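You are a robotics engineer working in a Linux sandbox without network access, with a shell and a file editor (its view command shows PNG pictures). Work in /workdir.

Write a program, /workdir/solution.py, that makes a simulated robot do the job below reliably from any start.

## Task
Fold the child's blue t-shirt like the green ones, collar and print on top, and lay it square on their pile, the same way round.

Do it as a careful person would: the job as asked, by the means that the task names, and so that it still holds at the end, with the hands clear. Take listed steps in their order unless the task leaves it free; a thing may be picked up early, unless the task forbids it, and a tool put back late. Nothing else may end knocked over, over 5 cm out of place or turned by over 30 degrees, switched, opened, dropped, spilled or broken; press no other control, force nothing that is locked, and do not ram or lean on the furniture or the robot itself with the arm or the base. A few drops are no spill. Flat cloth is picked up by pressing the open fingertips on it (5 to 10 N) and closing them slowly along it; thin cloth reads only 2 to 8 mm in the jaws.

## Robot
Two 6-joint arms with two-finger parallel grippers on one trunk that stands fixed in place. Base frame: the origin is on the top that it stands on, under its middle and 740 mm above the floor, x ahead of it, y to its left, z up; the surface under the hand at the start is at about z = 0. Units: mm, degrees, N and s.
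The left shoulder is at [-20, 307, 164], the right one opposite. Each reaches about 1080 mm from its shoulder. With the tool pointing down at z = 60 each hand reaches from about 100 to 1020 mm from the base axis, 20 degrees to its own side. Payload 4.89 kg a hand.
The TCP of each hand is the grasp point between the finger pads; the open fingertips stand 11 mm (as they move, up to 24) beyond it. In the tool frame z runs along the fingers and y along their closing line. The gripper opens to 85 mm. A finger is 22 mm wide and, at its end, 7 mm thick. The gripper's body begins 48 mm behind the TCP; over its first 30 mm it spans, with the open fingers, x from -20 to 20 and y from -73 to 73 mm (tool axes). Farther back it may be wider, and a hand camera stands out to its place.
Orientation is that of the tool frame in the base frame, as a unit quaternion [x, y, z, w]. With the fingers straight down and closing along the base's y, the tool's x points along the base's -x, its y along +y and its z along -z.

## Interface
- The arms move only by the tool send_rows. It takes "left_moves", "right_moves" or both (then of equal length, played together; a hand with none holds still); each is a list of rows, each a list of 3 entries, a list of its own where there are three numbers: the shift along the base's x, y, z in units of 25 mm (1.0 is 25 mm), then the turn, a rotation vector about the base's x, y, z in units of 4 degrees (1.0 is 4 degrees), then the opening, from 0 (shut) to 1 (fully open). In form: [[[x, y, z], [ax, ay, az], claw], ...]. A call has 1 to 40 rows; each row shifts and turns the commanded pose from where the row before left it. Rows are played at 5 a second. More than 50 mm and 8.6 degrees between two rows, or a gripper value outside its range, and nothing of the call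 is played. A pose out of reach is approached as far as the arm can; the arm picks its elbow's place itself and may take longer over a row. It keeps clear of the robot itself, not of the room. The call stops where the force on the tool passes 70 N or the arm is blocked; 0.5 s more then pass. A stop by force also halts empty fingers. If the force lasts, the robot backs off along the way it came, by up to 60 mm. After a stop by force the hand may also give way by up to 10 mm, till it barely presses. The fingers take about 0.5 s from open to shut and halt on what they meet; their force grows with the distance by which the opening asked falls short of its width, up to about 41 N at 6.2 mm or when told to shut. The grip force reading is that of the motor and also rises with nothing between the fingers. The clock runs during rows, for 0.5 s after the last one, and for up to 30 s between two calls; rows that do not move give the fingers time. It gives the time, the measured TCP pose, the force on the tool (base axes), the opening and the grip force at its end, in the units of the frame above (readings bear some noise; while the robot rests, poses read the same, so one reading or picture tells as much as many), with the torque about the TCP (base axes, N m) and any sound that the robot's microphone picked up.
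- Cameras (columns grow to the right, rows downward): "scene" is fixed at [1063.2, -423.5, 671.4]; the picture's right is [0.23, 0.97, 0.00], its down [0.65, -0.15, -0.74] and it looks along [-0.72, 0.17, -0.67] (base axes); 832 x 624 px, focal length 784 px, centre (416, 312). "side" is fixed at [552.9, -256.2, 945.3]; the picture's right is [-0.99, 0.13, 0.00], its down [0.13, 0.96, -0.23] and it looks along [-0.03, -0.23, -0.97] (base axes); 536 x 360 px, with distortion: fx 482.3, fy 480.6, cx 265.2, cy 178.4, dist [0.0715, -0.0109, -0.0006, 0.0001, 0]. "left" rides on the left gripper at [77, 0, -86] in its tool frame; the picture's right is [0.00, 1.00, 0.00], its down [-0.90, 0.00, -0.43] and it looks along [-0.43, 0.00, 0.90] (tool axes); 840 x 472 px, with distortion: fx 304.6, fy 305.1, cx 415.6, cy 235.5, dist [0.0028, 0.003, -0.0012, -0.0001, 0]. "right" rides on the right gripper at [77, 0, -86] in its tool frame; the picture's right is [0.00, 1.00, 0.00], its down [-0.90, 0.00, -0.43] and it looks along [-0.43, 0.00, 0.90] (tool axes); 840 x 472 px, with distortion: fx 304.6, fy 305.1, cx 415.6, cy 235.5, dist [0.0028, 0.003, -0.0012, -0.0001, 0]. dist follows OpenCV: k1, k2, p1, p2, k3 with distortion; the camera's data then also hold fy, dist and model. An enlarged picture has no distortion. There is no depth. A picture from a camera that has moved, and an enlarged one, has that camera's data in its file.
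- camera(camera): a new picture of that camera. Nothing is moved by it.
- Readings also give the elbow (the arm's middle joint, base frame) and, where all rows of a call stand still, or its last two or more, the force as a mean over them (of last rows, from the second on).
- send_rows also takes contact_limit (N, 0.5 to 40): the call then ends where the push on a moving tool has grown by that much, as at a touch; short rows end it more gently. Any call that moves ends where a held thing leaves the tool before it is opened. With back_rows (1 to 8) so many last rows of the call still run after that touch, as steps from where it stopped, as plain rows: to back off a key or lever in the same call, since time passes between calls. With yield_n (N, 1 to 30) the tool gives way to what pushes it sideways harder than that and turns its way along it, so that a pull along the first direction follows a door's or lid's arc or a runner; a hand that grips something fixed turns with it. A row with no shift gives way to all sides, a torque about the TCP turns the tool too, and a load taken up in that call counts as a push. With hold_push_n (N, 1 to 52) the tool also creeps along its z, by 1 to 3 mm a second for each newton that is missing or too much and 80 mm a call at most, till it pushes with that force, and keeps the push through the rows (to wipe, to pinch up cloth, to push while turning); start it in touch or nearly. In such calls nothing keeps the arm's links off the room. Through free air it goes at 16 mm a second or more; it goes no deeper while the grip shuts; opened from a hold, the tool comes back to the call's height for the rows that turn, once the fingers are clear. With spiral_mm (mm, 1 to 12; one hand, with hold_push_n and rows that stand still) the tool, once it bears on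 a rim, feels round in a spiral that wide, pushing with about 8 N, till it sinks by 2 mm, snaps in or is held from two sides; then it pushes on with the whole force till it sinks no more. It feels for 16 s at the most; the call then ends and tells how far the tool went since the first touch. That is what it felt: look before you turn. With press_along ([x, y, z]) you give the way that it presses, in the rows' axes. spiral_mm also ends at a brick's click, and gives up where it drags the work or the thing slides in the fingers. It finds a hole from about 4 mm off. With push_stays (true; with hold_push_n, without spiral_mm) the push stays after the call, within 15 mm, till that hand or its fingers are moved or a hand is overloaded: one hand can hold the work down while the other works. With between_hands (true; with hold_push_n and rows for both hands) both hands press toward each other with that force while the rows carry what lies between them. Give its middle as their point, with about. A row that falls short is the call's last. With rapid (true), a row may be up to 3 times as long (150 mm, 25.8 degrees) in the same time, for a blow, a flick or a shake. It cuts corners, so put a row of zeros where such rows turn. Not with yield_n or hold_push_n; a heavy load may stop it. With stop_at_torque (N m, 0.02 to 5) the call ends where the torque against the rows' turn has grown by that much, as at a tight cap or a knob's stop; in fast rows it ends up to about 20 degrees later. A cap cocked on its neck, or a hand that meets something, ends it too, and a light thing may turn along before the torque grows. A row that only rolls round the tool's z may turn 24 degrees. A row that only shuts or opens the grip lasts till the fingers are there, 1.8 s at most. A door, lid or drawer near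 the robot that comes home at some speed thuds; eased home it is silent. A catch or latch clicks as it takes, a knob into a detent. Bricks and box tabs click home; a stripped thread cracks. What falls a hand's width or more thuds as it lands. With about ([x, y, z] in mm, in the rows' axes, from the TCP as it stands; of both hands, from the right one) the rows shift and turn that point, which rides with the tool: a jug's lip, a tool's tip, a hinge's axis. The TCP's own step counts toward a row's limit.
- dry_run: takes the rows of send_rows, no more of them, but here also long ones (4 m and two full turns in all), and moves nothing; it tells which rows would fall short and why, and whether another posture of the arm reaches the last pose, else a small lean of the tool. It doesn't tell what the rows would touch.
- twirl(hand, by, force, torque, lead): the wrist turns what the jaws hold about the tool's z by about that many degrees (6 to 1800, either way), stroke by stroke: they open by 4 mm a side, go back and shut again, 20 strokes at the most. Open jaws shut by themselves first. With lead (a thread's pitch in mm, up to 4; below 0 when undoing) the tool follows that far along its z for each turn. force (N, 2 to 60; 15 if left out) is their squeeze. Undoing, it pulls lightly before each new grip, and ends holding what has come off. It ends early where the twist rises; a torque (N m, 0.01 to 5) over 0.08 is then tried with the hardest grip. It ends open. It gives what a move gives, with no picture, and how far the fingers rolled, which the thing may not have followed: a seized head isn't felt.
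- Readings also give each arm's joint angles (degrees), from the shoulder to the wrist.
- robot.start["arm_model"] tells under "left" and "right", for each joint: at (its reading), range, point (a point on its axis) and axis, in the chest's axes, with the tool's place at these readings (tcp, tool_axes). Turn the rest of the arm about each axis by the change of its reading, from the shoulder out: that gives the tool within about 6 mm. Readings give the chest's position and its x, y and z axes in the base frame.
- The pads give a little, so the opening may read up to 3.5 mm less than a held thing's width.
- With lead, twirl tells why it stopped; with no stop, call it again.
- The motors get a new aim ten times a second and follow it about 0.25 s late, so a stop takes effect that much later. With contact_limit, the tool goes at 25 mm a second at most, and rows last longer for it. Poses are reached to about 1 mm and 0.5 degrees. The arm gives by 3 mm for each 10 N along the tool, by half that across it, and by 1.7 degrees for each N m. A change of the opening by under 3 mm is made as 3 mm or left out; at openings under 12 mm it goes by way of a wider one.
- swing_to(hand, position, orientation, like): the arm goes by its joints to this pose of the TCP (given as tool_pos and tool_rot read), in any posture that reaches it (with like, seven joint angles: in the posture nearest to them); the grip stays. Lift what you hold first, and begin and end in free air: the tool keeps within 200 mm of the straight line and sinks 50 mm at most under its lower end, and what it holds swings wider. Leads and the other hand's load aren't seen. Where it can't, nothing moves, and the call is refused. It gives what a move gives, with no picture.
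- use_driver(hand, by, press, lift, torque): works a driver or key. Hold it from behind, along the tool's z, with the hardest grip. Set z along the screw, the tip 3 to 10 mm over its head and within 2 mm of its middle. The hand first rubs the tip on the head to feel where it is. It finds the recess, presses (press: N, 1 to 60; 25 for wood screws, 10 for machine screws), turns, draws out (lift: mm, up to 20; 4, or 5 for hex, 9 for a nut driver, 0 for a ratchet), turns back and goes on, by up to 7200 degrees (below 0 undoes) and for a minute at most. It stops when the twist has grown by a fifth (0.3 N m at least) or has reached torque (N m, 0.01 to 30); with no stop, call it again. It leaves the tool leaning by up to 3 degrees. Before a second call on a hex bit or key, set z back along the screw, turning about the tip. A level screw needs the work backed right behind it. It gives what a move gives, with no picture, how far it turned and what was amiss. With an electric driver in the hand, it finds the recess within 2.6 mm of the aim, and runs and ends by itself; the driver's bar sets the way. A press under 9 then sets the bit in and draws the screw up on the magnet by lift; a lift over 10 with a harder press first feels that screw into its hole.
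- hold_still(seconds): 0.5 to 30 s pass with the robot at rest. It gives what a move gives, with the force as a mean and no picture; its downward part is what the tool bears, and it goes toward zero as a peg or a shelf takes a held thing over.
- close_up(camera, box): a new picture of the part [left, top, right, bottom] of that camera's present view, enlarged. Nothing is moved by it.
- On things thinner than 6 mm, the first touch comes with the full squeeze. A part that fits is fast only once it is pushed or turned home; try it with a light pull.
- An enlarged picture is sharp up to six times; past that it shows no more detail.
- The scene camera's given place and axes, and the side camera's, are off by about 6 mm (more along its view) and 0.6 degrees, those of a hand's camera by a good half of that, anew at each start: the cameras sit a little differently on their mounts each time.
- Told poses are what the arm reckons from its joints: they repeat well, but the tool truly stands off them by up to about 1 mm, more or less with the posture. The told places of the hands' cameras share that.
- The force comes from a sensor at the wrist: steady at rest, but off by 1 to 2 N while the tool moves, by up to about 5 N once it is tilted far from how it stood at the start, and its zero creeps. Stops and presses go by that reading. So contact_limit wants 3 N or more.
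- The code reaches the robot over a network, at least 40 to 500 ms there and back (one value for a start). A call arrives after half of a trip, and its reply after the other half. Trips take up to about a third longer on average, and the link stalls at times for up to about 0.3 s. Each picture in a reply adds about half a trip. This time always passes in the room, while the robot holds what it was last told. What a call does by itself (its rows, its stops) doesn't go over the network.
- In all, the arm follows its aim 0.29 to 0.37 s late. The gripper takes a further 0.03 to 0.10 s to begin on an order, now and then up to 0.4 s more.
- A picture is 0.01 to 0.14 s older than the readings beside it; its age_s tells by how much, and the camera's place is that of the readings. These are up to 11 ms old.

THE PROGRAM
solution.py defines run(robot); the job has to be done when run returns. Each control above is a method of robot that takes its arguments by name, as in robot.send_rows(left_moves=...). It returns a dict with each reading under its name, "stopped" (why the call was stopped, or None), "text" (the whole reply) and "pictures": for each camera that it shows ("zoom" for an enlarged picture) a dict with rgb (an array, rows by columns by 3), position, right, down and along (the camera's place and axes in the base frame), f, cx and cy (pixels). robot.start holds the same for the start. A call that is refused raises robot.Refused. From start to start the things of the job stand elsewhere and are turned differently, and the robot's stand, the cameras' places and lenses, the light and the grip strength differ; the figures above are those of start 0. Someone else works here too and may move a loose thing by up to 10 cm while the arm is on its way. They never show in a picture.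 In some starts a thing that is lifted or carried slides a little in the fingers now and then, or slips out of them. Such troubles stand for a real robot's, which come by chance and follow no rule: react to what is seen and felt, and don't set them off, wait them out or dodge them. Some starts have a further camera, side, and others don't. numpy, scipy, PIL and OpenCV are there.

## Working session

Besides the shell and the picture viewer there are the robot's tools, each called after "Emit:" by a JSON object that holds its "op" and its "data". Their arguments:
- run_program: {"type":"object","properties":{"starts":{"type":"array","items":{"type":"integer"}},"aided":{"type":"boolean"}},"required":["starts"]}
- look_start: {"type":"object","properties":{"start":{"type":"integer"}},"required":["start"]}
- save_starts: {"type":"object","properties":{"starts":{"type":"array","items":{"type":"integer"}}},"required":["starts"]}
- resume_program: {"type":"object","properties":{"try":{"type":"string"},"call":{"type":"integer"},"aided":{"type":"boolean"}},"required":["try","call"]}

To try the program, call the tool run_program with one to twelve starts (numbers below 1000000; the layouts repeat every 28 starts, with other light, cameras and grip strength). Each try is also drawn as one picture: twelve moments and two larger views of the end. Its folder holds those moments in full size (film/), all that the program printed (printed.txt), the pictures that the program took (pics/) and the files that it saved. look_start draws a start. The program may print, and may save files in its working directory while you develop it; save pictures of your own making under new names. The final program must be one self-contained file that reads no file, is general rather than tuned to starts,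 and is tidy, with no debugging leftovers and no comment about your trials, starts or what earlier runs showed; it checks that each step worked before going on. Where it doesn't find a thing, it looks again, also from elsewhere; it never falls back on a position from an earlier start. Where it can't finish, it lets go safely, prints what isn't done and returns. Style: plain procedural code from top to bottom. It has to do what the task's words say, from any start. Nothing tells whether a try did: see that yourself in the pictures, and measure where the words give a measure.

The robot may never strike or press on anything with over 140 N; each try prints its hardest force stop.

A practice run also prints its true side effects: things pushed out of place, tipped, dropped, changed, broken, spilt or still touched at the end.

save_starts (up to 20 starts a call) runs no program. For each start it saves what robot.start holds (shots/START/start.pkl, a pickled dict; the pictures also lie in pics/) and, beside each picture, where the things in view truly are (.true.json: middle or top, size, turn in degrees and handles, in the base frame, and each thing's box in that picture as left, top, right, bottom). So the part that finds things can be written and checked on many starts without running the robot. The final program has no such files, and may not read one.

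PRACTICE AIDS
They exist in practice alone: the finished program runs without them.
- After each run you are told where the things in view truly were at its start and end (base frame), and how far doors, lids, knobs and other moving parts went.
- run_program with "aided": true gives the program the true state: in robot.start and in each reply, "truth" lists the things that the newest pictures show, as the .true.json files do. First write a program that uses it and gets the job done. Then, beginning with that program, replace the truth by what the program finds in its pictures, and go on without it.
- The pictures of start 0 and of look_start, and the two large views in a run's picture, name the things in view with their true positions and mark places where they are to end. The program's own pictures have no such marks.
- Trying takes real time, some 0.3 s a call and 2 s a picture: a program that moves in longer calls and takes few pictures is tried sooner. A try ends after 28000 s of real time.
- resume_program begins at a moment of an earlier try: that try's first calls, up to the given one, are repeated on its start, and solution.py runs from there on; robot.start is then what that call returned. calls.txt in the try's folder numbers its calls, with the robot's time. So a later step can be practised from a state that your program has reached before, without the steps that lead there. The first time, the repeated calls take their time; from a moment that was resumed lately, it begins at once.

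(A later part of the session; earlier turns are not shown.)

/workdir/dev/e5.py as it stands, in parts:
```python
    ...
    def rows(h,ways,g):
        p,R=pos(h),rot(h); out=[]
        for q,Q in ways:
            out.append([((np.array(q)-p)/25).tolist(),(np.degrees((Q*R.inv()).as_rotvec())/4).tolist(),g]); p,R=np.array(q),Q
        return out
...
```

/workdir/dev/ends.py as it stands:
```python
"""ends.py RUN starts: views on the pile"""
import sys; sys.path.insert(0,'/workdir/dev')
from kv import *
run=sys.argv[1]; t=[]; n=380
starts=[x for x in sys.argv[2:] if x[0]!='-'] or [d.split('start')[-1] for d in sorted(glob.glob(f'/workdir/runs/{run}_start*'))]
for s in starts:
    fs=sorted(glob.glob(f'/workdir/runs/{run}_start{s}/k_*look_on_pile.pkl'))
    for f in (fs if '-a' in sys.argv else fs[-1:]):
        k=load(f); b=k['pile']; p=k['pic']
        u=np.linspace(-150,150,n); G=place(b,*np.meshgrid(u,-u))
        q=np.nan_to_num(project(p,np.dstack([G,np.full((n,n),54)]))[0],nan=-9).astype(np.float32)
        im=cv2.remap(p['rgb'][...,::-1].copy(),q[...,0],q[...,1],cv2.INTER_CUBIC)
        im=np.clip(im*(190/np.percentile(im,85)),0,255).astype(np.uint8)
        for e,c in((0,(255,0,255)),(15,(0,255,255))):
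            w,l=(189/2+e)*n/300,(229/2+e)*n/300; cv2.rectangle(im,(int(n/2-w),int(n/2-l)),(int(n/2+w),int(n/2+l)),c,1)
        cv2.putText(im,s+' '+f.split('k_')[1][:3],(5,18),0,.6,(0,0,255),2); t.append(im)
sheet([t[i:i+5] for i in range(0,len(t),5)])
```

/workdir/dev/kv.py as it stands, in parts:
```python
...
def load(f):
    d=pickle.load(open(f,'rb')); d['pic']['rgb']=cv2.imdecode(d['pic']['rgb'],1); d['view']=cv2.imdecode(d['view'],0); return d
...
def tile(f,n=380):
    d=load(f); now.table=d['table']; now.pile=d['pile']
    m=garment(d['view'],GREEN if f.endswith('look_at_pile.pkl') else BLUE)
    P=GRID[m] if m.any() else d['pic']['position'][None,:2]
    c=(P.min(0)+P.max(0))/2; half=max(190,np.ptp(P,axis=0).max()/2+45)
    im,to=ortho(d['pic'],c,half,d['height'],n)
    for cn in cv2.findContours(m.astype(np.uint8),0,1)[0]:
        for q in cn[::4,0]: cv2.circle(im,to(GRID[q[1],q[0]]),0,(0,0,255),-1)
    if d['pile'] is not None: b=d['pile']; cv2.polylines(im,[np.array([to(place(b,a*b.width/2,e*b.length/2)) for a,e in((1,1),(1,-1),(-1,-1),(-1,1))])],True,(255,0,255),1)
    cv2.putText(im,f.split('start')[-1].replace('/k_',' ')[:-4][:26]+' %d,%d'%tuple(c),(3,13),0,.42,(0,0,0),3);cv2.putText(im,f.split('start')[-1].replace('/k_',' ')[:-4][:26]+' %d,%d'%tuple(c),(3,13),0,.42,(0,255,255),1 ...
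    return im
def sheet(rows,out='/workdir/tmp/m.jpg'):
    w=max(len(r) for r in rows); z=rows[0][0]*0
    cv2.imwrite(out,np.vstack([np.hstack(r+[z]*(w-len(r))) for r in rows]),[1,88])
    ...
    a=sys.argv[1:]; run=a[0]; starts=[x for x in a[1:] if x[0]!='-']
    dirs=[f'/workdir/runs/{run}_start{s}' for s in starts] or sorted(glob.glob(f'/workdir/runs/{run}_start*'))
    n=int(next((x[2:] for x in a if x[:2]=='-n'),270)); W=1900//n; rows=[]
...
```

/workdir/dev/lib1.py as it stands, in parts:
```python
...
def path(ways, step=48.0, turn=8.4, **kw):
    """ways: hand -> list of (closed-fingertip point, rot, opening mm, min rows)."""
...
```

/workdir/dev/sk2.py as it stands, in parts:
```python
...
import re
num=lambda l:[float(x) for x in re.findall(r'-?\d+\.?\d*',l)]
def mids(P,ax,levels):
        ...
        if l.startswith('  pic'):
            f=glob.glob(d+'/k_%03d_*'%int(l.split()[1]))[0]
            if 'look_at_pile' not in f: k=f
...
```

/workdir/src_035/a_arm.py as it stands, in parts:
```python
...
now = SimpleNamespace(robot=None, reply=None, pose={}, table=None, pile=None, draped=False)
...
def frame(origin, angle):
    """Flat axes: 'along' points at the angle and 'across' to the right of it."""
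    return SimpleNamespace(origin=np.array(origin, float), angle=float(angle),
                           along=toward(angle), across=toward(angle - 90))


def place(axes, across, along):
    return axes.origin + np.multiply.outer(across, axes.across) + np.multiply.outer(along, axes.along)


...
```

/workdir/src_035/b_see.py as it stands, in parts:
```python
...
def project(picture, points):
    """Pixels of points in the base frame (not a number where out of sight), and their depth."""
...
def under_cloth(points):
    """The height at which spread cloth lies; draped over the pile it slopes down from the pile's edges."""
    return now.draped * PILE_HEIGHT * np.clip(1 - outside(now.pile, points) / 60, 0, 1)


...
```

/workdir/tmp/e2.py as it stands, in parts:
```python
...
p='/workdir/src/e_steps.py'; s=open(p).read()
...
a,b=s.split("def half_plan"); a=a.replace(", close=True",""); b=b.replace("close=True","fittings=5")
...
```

```bash
cd /workdir; sed -n 1198,1216p runs/034_start1246/solution.py; for r in 034_start1246 035_start1274 034_start1204; do echo $r; grep -A22 "^rest" runs/$r/log.txt | tail -14 | cut -c1-200; done; python dev/ends.py 034 1246 1204 1206 1234; cp tmp/m.jpg tmp/m1.jpg; python dev/ends.py 033 1148 1176 1162 1190 1218; python -c "
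import cv2,numpy as np
a=cv2.imread('tmp/m1.jpg');b=cv2.imread('tmp/m.jpg');a=np.pad(a,((0,0),(0,b.shape[1]-a.shape[1]),(0,0)));cv2.imwrite('tmp/m.jpg',np.vstack([a,b]))"
```

```text
def choose_turnover(packet, tries):
    """The plan in which both hands go as far as they can, and the shifts with which one hand lays the rest.

    Drawn by one corner, the shirt would turn; so it is begun a little aside and drawn on a slant.
    """
    corners = np.array([-1, 1]) * (packet.width / 2 - 26)
    far_edge = place(now.pile, 0, -now.pile.length / 2)
    last = min(HANDS, key=lambda hand: abs(np.linalg.norm(far_edge - base_of(hand)) - 550))
    for together, slant in ((12, 0), (10, 11), (8, 15), (7, 17)):
        slant *= SIDE[last] * np.sign(now.pile.across[1])
        plan, merit = turnover_plan(packet, corners, tries, LAYING[:together], -slant)
        if merit > -12 and within_reach(plan):
            rest = (packet.length - 14) * (LAYING[together:] - LAYING[together - 1])
            return plan, {last: [np.r_[slant * along / rest[-1, 0] * now.pile.across - along * now.pile.along, z]
                                 for along, z in rest]} if slant else {}
    return turnover_plan(packet, [0], tries, LAYING)[0], {}


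def finish_laying(plan, rest):
034_start1246
  #83 t=244.5 real 10 (l (396 33 32) w42.1 F (0.7 0.4 1.8) off1) (r (277 -0.4 33) w42.1 F (0.0 -1.0 2.3) off1) 
  #84 t=246.4 real 29 (l (396 34 31) w39.5 F (0.9 -0.2 4.3) off1) (r (277 -0.4 32) w39.5 F (0.5 -1.8 5.5) off1) 
  #85 t=248.0 real 20 (l (396 33 31) w39.5 F (0.5 -0.6 5.9) off0) (r (278 -0.5 31) w39.5 F (-0.3 -1.5 8.1) off0) 
  #86 t=250.5 real 48 (l (396 33 32) w8.3 F (0.1 1.5 6.1) off0) (r (277 0.2 33) w8.8 F (1.0 -1.0 7.4) off0) 
  #87 t=259.3 real 83 (l (375 -428 306) w7.3 F (-0.2 0.5 0.3) off1) (r (292 -522 309) w8.1 F (0.3 -0.5 0.0) off1) 
  #88 t=261.0 real 17 (l (363 -495 303) w7.3 F (0.3 0.0 0.4) off1) (r (288 -602 309) w8.1 F (0.7 0.8 0.4) off1) 
   T ((311 -609 107) (346 -544 105) (291 -591 185) (356 -530 173) (308 -557 82)) 0.08 306
  pic 23 glance left
   T ((312 -611 107) (351 -548 105) (293 -593 185) (359 -532 173) (314 -562 82)) 0.09 306
  pic 24 glance right
pile now ((424 -640) 44 227 146)
  #91 t=265.1 real 44 (l (441 -558 168) w6.8 F (-1.2 0.2 1.0) off2) (r (385 -685 180) w7.5 F (0.7 0.8 0.5) off2) 
  #92 t=266.9 real 23 (l (433 -532 242) w23.7 F (0.0 2.0 1.6) off2) 
  #93 t=269.2 real 33 (r (450 -764 82) w8.1 F (-1.1 -0.4 0.7) off1) 
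035_start1274
  #86 t=262.4 real 26 (l (393 42 30) w40.8 F (0.0 0.2 6.0) off0) (r (267 -1.7 30) w40.4 F (-0.5 -0.9 6.2) off0) 
  #87 t=265.4 real 60 (l (394 41 32) w6.8 F (0.5 -0.9 6.9) off0) (r (266 -1.7 32) w6.4 F (0.5 -0.6 6.5) off0) 
  #88 t=274.4 real 148 (l (387 -386 314) w6.4 F (0.1 -0.4 -0.6) off0) (r (292 -483 315) w6.4 F (0.2 1.1 -0.1) off1) 
  #89 t=276.7 real 30 (l (373 -480 310) w6.4 F (-0.2 -1.5 -0.3) off1) (r (286 -593 315) w6.4 F (0.6 0.8 0.1) off1) 
  pic 23 glance left
  pic 24 glance right
pile now None
  #92 t=281.3 real 47 (l (450 -547 172) w6.4 F (-0.6 -5.0 -0.1) off2) (r (385 -680 184) w6.4 F (0.9 3.8 0.5) off2) 
  #93 t=283.2 real 21 (l (442 -523 249) w24.4 F (0.7 -3.0 -0.3) off3) 
  #94 t=285.7 real 27 (r (448 -764 83) w6.4 F (-0.5 1.5 0.3) off1) 
  #95 t=287.6 real 14 (r (457 -771 170) w24.4 F (-0.1 1.2 -0.6) off1) 
  #96 t=294.6 real 7 (l (401 468 323) w85.2 F (0.1 0.0 -0.6) off2) (r (487 -654 400) w85.2 F (0.1 0.2 -0.7) off1) 
  pic 25 look_on_pile right
pulls (12 7.8 0.7 0.0) 0.7
034_start1204
  #84 t=240.8 real 6 (l (394 44 33) w41.7 F (-0.9 0.4 0.6) off1) (r (268 20 33) w39.3 F (0.9 1.2 1.1) off1) 
  #85 t=242.7 real 23 (l (394 44 30) w39.3 F (-0.6 -1.1 6.3) off1) (r (268 20 31) w39.3 F (1.2 0.9 4.5) off0) 
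  #86 t=244.3 real 20 (l (394 45 30) w39.3 F (-0.4 -1.5 6.3) off0) (r (268 20 30) w39.6 F (0.8 1.0 6.6) off0) 
  #87 t=246.8 real 45 (l (394 44 32) w7.1 F (-1.3 0.7 6.8) off0) (r (268 21 33) w7.1 F (1.9 0.5 8.1) off0) 
  #88 t=255.5 real 109 (l (338 -378 320) w6.8 F (-0.1 -0.5 -1.4) off1) (r (270 -490 321) w6.8 F (-0.4 1.1 1.4) off1) 
  #89 t=257.7 real 24 (l (311 -472 317) w6.8 F (-0.3 -2.3 -1.4) off1) (r (268 -601 321) w6.8 F (0.4 2.4 1.7) off0) 
   T ((269 -611 142) (299 -522 122) (262 -577 170) (299 -502 170) (263 -528 95)) 0.09 323
  pic 23 glance left
   T ((271 -612 142) (301 -522 122) (263 -577 170) (300 -502 170) (265 -528 95)) 0.09 323
  pic 24 glance right
pile now ((406 -589) 157 190 224)
  #92 t=263.1 real 67 (l (474 -521 100) w6.8 F (0.4 -6.6 -1.9) off2) (r (463 -666 106) w6.8 F (-0.5 4.9 3.0) off0) 
  #93 t=265.3 real 24 (l (466 -497 176) w23.6 F (0.5 -1.9 -0.5) off1) 
  #94 t=266.4 real 12 (r (485 -688 78) w6.8 F (-0.8 1.1 2.0) off0) 
```

View /workdir/tmp/m.jpg

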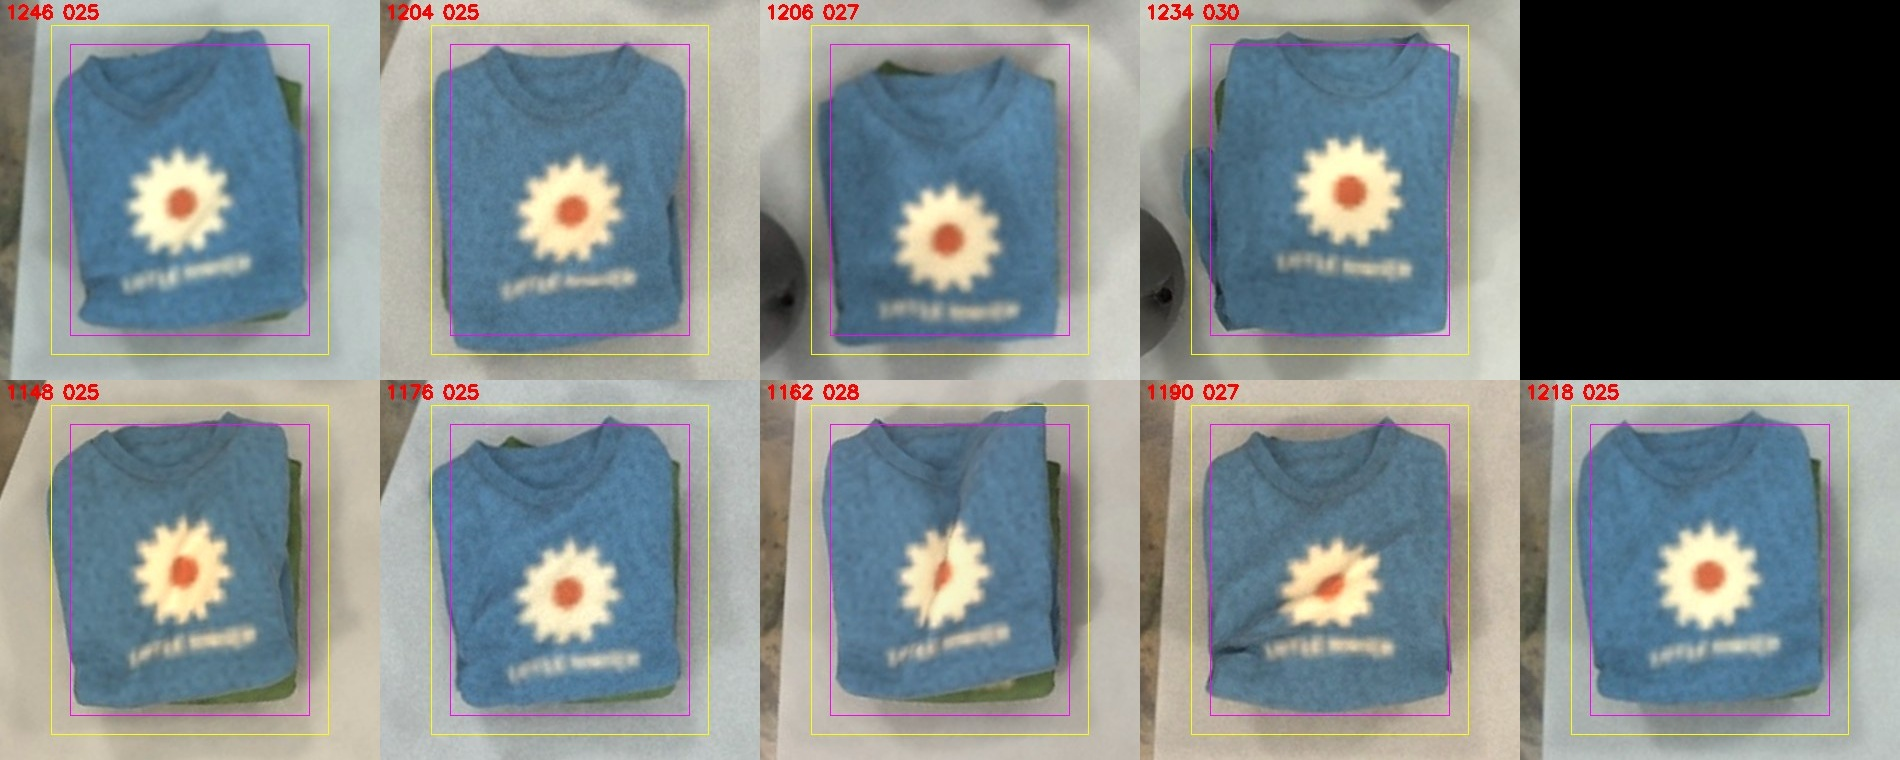

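```bash
cd /workdir; cat dev/gl.py dev/ed.py; export OMP_NUM_THREADS=1 OPENBLAS_NUM_THREADS=1; python dev/gl.py 035 1265 1269 1278 1280
```

```text
import sys; sys.path.insert(0,'/workdir/dev')
from kv import *
run=sys.argv[1]; t=[]
for s in sys.argv[2:]:
    for f in sorted(glob.glob(f'/workdir/runs/{run}_start{s}/k_*glance.pkl'))[-2:]:
        im=cv2.resize(load(f)['pic']['rgb'][...,::-1],(472,265)); cv2.putText(im,s+' '+f.split('k_')[1][:3],(5,18),0,.6,(0,0,255),2); t.append(im)
sheet([t[i:i+4] for i in range(0,len(t),4)])
def sub(path, old, new):
    path='/workdir/src/'+path.removesuffix('.py')+'.py'; s=open(path).read(); assert s.count(old)==1,(path,old,s.count(old)); open(path,'w').write(s.replace(old,new))
def between(path, a, b, new):
    path='/workdir/src/'+path.removesuffix('.py')+'.py'; s=open(path).read(); i=s.index(a); j=s.index(b,i) if b else len(s); open(path,'w').write(s[:i]+new+s[j:])
```

View /workdir/tmp/m.jpg

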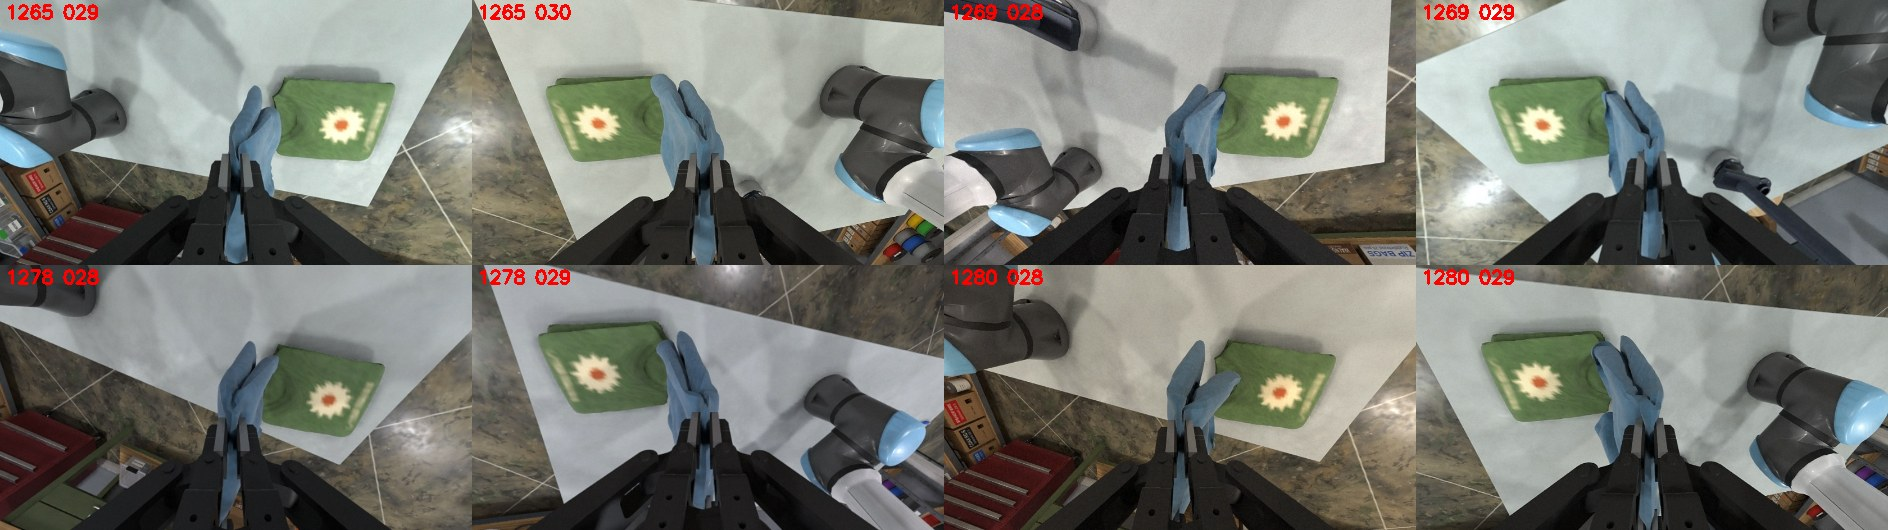

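```bash
cd /workdir; cat > dev/dr.py <<'E'
"""dr.py RUN starts: strip, the glances while drawing off the pile (from above), packet"""
import sys; sys.path.insert(0,'/workdir/dev')
from kv import *
import re
run=sys.argv[1]; n=380; rows=[]
num=lambda l:[float(x) for x in re.findall(r'-?\d+\.?\d*',l)]
for s in sys.argv[2:]:
    d=f'/workdir/runs/{run}_start{s}'; ks=[]; t=[]; ax=None
    def up(f,txt=''):
        k=load(f); p=k['pic']; u=np.linspace(-240,240,n); G=place(ax,*np.meshgrid(u,220-u)); now.pile=k['pile']; now.draped=k['draped']
        q=np.nan_to_num(project(p,np.dstack([G,8+under_cloth(G)]))[0],nan=-9).astype(np.float32)
        im=cv2.remap(p['rgb'][...,::-1].copy(),q[...,0],q[...,1],cv2.INTER_CUBIC); cv2.line(im,(n//2,0),(n//2,n),(255,0,255),1)
        cv2.putText(im,s+' '+txt,(5,18),0,.6,(0,0,255),2); return im
    for l in open(d+'/log.txt'):
        if l.startswith('  pic'): ks.append(glob.glob(d+'/k_%03d_*'%int(l.split()[1]))[0])
        if l.startswith('strip') and ax is None: v=num(l); ax=frame(v[:2],v[2]); t.append(up(ks[-1]))
        if l.startswith('drawn'): g=[up(ks[-2],l.strip()),up(ks[-1])]
        if l.startswith('packet'): t+=g+[up(ks[-1])]; break
    rows.append(t)
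sheet(rows)
E
export OMP_NUM_THREADS=1 OPENBLAS_NUM_THREADS=1; python dev/dr.py 035 1265 1269 1278 1280
```

```text
(no output)
```

View /workdir/tmp/m.jpg

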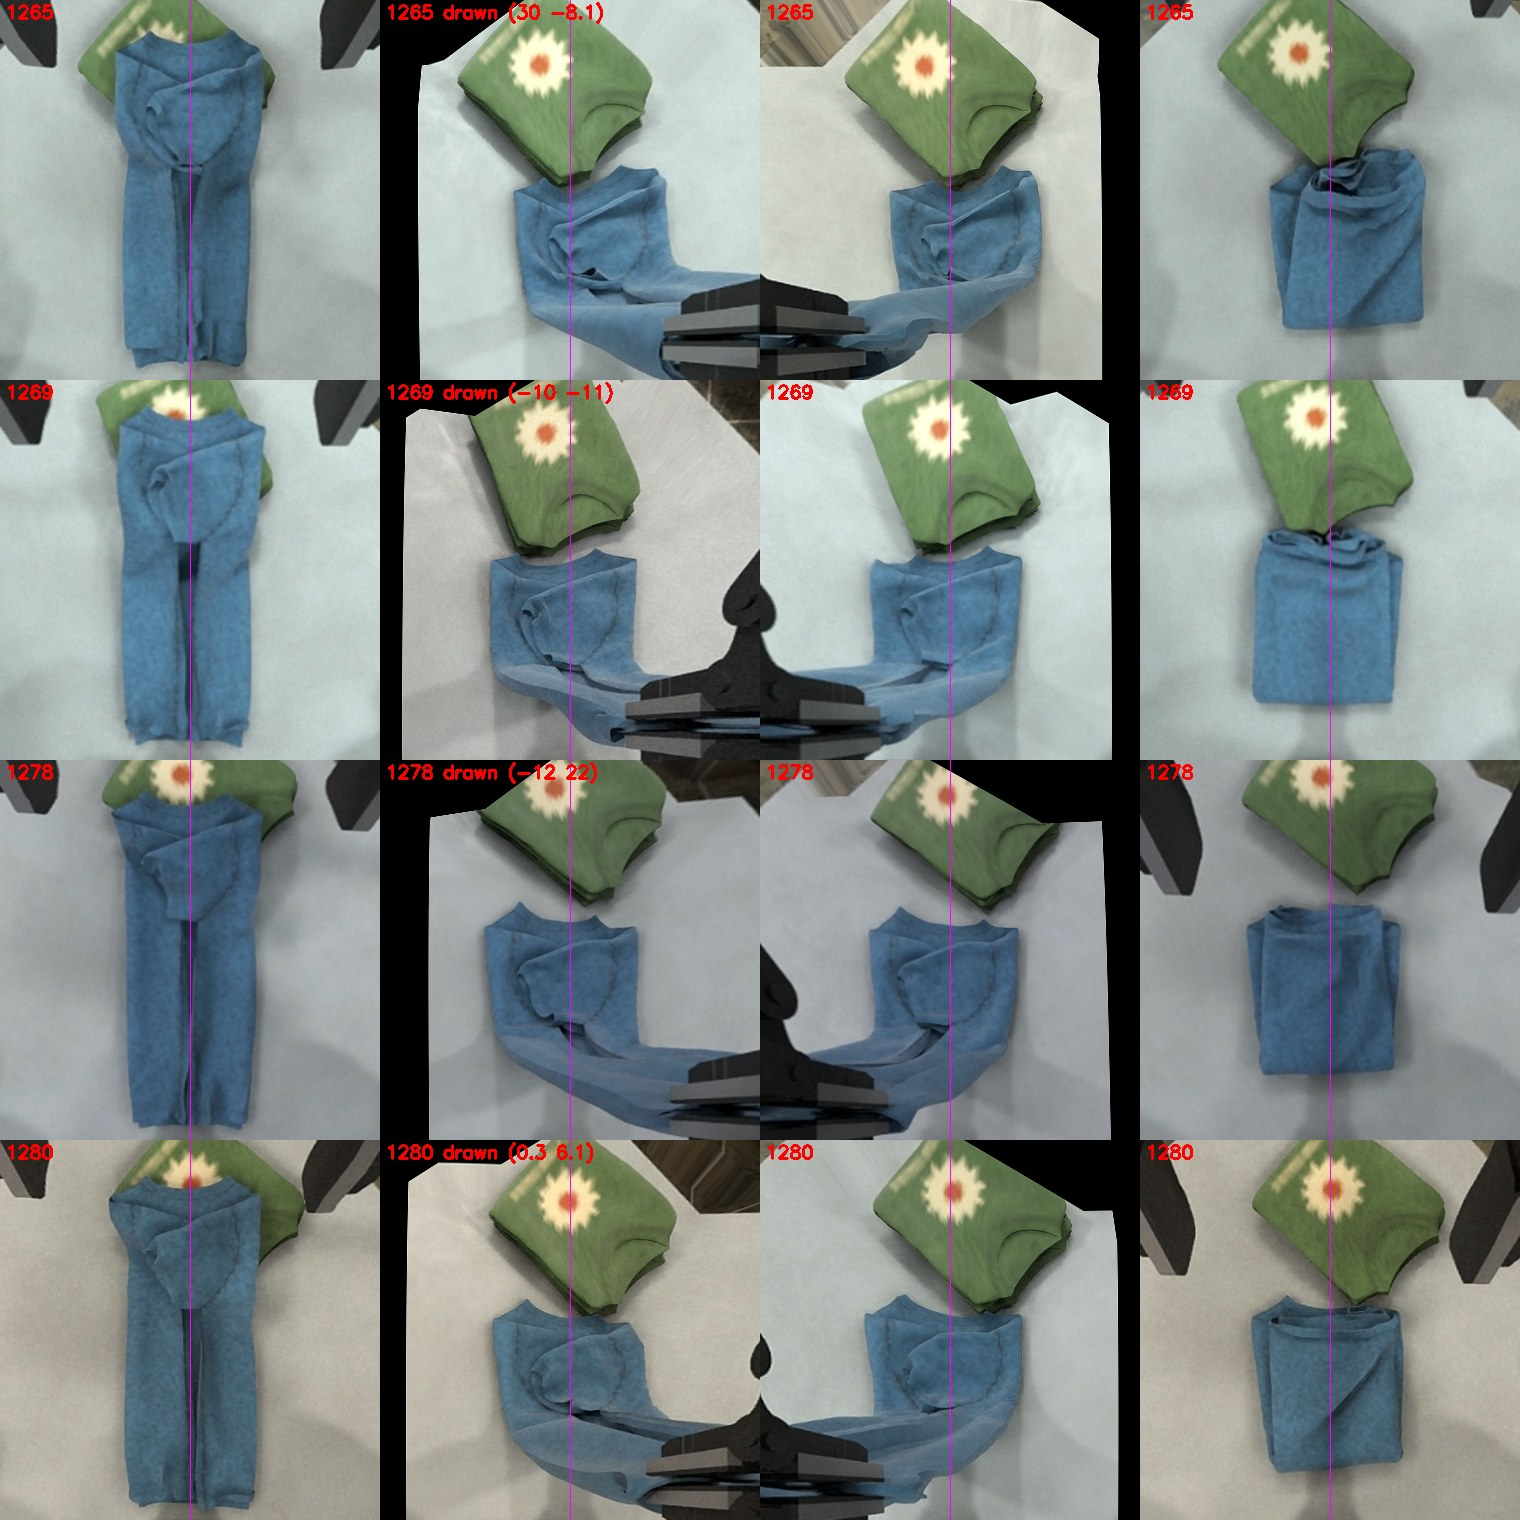

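```bash
cd /workdir; for s in 1261 1268 1265; do echo $s; awk '/^strip/{c++} c==1' runs/035_start$s/log.txt | cut -c1-220; done; grep -h "drawn" runs/034_start*/log.txt | tr '\n' ' '
```

```text
1261
strip (108 -14) 2.5 437
plan 11 (left (117 43 5.0 -87 0.0 0.0 32) (500 59 20 -87 -35 -1.6 0.0)) (right (125 -68 5.0 93 0.0 0.0 32) (502 -51 20 93 -35 -1.6 0.0))
  #75 t=194.9 real 7 (l (116 43 97) w32.1 F (-0.4 0.2 0.6) off1) (r (124 -68 97) w32.4 F (-0.6 0.3 -0.3) off2) 
  pic 22 still_there left
still left 0.0 23108
  pic 23 still_there right
still right 0.0 23432
dry every row is in reach
  #79 t=198.1 real 8 (l (117 43 29) w32.1 F (-0.7 0.5 7.9) off1) (r (125 -68 29) w32.4 F (-1.0 -1.0 3.5) off1) 
  #80 t=199.7 real 16 (l (117 43 29) w32.1 F (-0.6 0.5 6.6) off1) (r (125 -68 28) w32.7 F (-1.0 -2.2 7.4) off0) 
  #81 t=202.1 real 33 (l (117 43 30) w0.0 F (0.5 -0.7 6.0) off0) (r (125 -68 28) w1.9 F (-1.6 1.2 5.1) off0) 
  #82 t=205.0 real 30 (l (116 44 118) w32.1 F (-0.4 0.5 0.4) off0) (r (124 -69 116) w32.1 F (-0.6 -0.6 -0.2) off1) 
  #83 t=209.5 real 7 (l (401 468 325) w85.3 F (-0.1 0.2 0.1) off1) (r (495 -8.9 401) w84.8 F (-0.1 -1.2 -0.4) off2) 
  pic 24 fold_in_half right
1268
strip (118 -17) 0.6 431
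plan 15 (left (129 40 5.0 -89 0.0 0.0 32) (501 46 20 -89 -35 -0.4 0.0)) (right (127 -78 5.0 91 0.0 0.0 32) (505 -72 20 91 -35 -0.4 0.0))
  #72 t=174.7 real 6 (l (129 40 97) w32.0 F (-0.7 0.1 0.3) off1) (r (127 -80 98) w31.6 F (-0.5 -0.3 -0.5) off1) 
  pic 21 still_there left
still left 0.0 23492
  pic 22 still_there right
still right 0.0 22980
dry every row is in reach
  #76 t=177.2 real 6 (l (129 40 28) w32.4 F (0.5 -0.1 4.3) off1) (r (128 -80 29) w31.6 F (-0.4 -0.5 1.0) off1) 
  #77 t=178.6 real 14 (l (129 40 28) w32.0 F (-0.5 0.3 5.9) off2) (r (127 -79 27) w31.6 F (-0.7 -0.7 6.3) off2) 
  #78 t=189.8 real 140 (l (129 39 29) w5.2 F (1.1 -0.5 6.4) off0) (r (127 -78 28) w4.4 F (0.7 0.0 5.5) off0) 
  #79 t=195.5 real 77 (l (514 47 40) w3.2 F (-0.4 -0.7 -2.3) off1) (r (519 -72 40) w4.0 F (-0.9 -0.4 1.0) off1) 
  #80 t=197.3 real 26 (l (532 47 124) w24.4 F (-0.9 0.0 -1.9) off1) (r (536 -72 124) w24.1 F (-0.8 -0.6 -0.8) off1) 
  #81 t=201.6 real 8 (l (401 468 324) w85.2 F (0.4 0.2 0.3) off1) (r (499 -13 401) w84.8 F (-0.6 -1.2 -0.1) off1) 
  pic 23 fold_in_half right
1265
strip (88 39) 0.5 435
plan -1.8 (left (99 100 5.0 -89 0.0 -3.9 32) (307 96 62 -89 -33 -5.1 0.0)) (right (101 -8.4 5.0 91 -0.3 30 32) (308 -12 62 91 -35 0.0 0.0))
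  #72 t=153.9 real 11 (l (98 101 98) w32.5 F (0.0 -0.3 0.4) off1) (r (100 -20 100) w32.5 F (-0.6 0.2 2.3) off1) 
  pic 21 still_there left
still left 0.0 24360
  pic 22 still_there right
still right 0.0 22308
dry every row is in reach
  #76 t=156.3 real 7 (l (98 101 29) w32.5 F (0.6 0.3 3.4) off1) (r (100 -21 30) w32.5 F (-0.2 0.7 3.4) off2) 
  #77 t=157.7 real 19 (l (98 101 29) w32.5 F (0.6 0.4 5.9) off1) (r (100 -21 29) w32.5 F (-0.4 1.1 5.1) off2) 
  #78 t=164.4 real 118 (l (98 101 30) w3.9 F (1.0 0.7 7.9) off0) (r (100 -22 30) w4.4 F (-0.3 0.7 4.8) off0) 
  #79 t=167.6 real 56 (l (108 103 274) w2.3 F (0.6 0.0 -0.5) off1) (r (110 -8.6 275) w3.9 F (0.0 0.7 0.1) off0) 
  pic 23 glance left
  pic 24 glance right
drawn (30 -8.1)
  #82 t=172.5 real 66 (l (313 68 82) w2.3 F (-0.3 -0.8 -0.1) off1) (r (313 -41 82) w3.9 F (-0.6 0.6 -0.8) off1) 
  #83 t=174.3 real 25 (l (330 71 167) w24.4 F (0.0 -0.8 -0.9) off1) (r (331 -42 168) w23.9 F (-1.0 0.7 -1.2) off1) 
  #84 t=178.4 real 10 (l (305 44 402) w85.3 F (-0.1 -0.6 -0.6) off1) (r (402 -467 325) w85.3 F (-0.4 0.2 -0.1) off2) 
  pic 25 fold_in_half left
  #86 t=180.6 real 3 (l (465 44 401) w85.3 F (-0.4 -0.6 -0.2) off1) (r (402 -467 325) w85.3 F (-0.4 0.7 0.2) off1) 
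  pic 26 fold_in_half left
drawn (2.8 146) drawn (0.6 112) drawn (-0.5 92) drawn (1.0 71) drawn (-4.1 17) drawn (1.3 80) drawn (-0.4 83) drawn (8.9 102) drawn (10 82) drawn (23 126) drawn (15 93) drawn (16 66) drawn (34 141) drawn (20 86) drawn (30 8.3) 
```

```bash
cd /workdir; export OMP_NUM_THREADS=1 OPENBLAS_NUM_THREADS=1; python dev/dr.py 034 1163 1170 1175 1182 1188 1197 1225; python -c "
import cv2,numpy as np
a=cv2.imread('tmp/m.jpg'); a=np.delete(a,np.s_[760:1140],1); a=np.pad(a,((0,380),(0,0),(0,0))); a=np.hstack([a[:1520],a[1520:]]); cv2.imwrite('tmp/m.jpg',cv2.resize(a,None,fx=.83,fy=.83,interpolation=cv2.INTER_AREA))"
```

```text
(no output)
```

View /workdir/tmp/m.jpg

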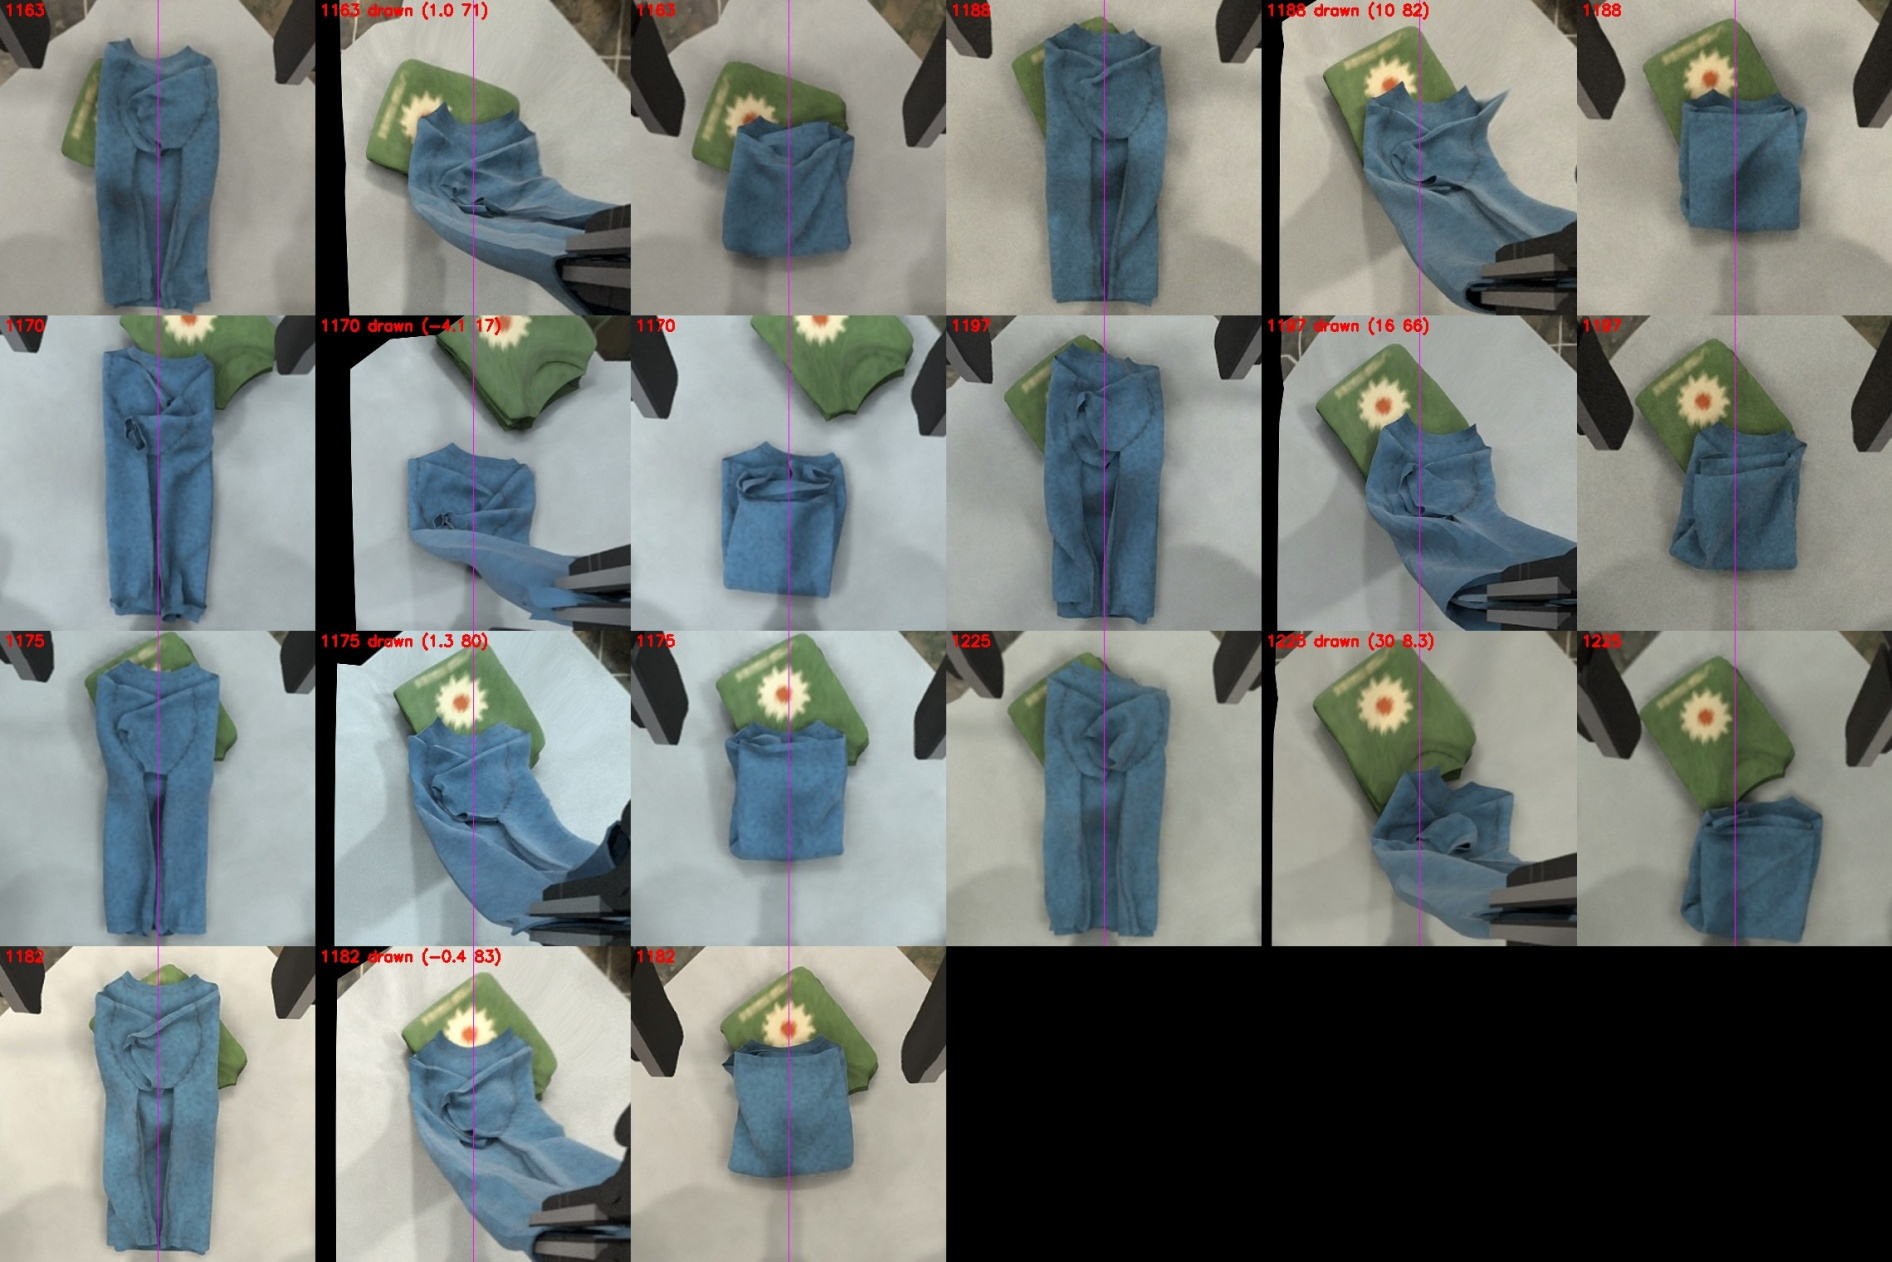

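```bash
cd /workdir; cat > dev/hm.py <<'E'
"""hm.py RUNs: the hem before the half fold, the widths in the jaws, the packet"""
import sys; sys.path.insert(0,'/workdir/dev')
from kv import *
import re
num=lambda l:[float(x) for x in re.findall(r'-?\d+\.?\d*',l)]
n=236; T=[]
for run in sys.argv[1:]:
  for d in sorted(glob.glob(f'/workdir/runs/{run}_start*')):
    s=d.split('start')[-1]; k=None; t=[]; W=[]; on=False
    def up(f,ax,v0,v1,z):
        k=load(f); p=k['pic']; G=place(ax,*np.meshgrid(np.linspace(-118,118,n),np.linspace(v1,v0,v1-v0))); now.pile=k['pile']; now.draped=k['draped']
        q=np.nan_to_num(project(p,np.dstack([G,z+under_cloth(G)]))[0],nan=-9).astype(np.float32)
        im=cv2.remap(p['rgb'][...,::-1].copy(),q[...,0],q[...,1],cv2.INTER_CUBIC)
        return np.clip(im*(130/np.percentile(im[...,1],30)),0,255).astype(np.uint8)
    for l in open(d+'/log.txt'):
        if l.startswith('  pic') and 'look_at_pile' not in l: k=glob.glob(d+'/k_%03d_*'%int(l.split()[1]))[0]
        if l.startswith('strip') and not t: v=num(l); t.append(up(k,frame(v[:2],v[2]),-20,90,6)); on=True
        if on and l.startswith('  #'):
            w=[float(x) for x in re.findall(r' w(\d+\.\d)',l)]
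            if len(w)==2 and max(w)<15: W.append(w)
        if l.startswith('packet') and len(t)==1: v=num(l); t.append(up(k,frame(v[:2],v[2]),-10,245,15)); on=False
    if len(t)<2: continue
    im=np.vstack(t[::-1]); cv2.putText(im,s,(3,250),0,.55,(0,0,255),2); cv2.putText(im,'%.1f %.1f > %.1f %.1f'%(*W[0],*W[-1]),(3,275),0,.55,(0,0,255),2); T.append(im)
sheet([T[i:i+8] for i in range(0,len(T),8)])
E
export OMP_NUM_THREADS=1 OPENBLAS_NUM_THREADS=1; python dev/hm.py 033 034 035
```

```text
(no output)
```

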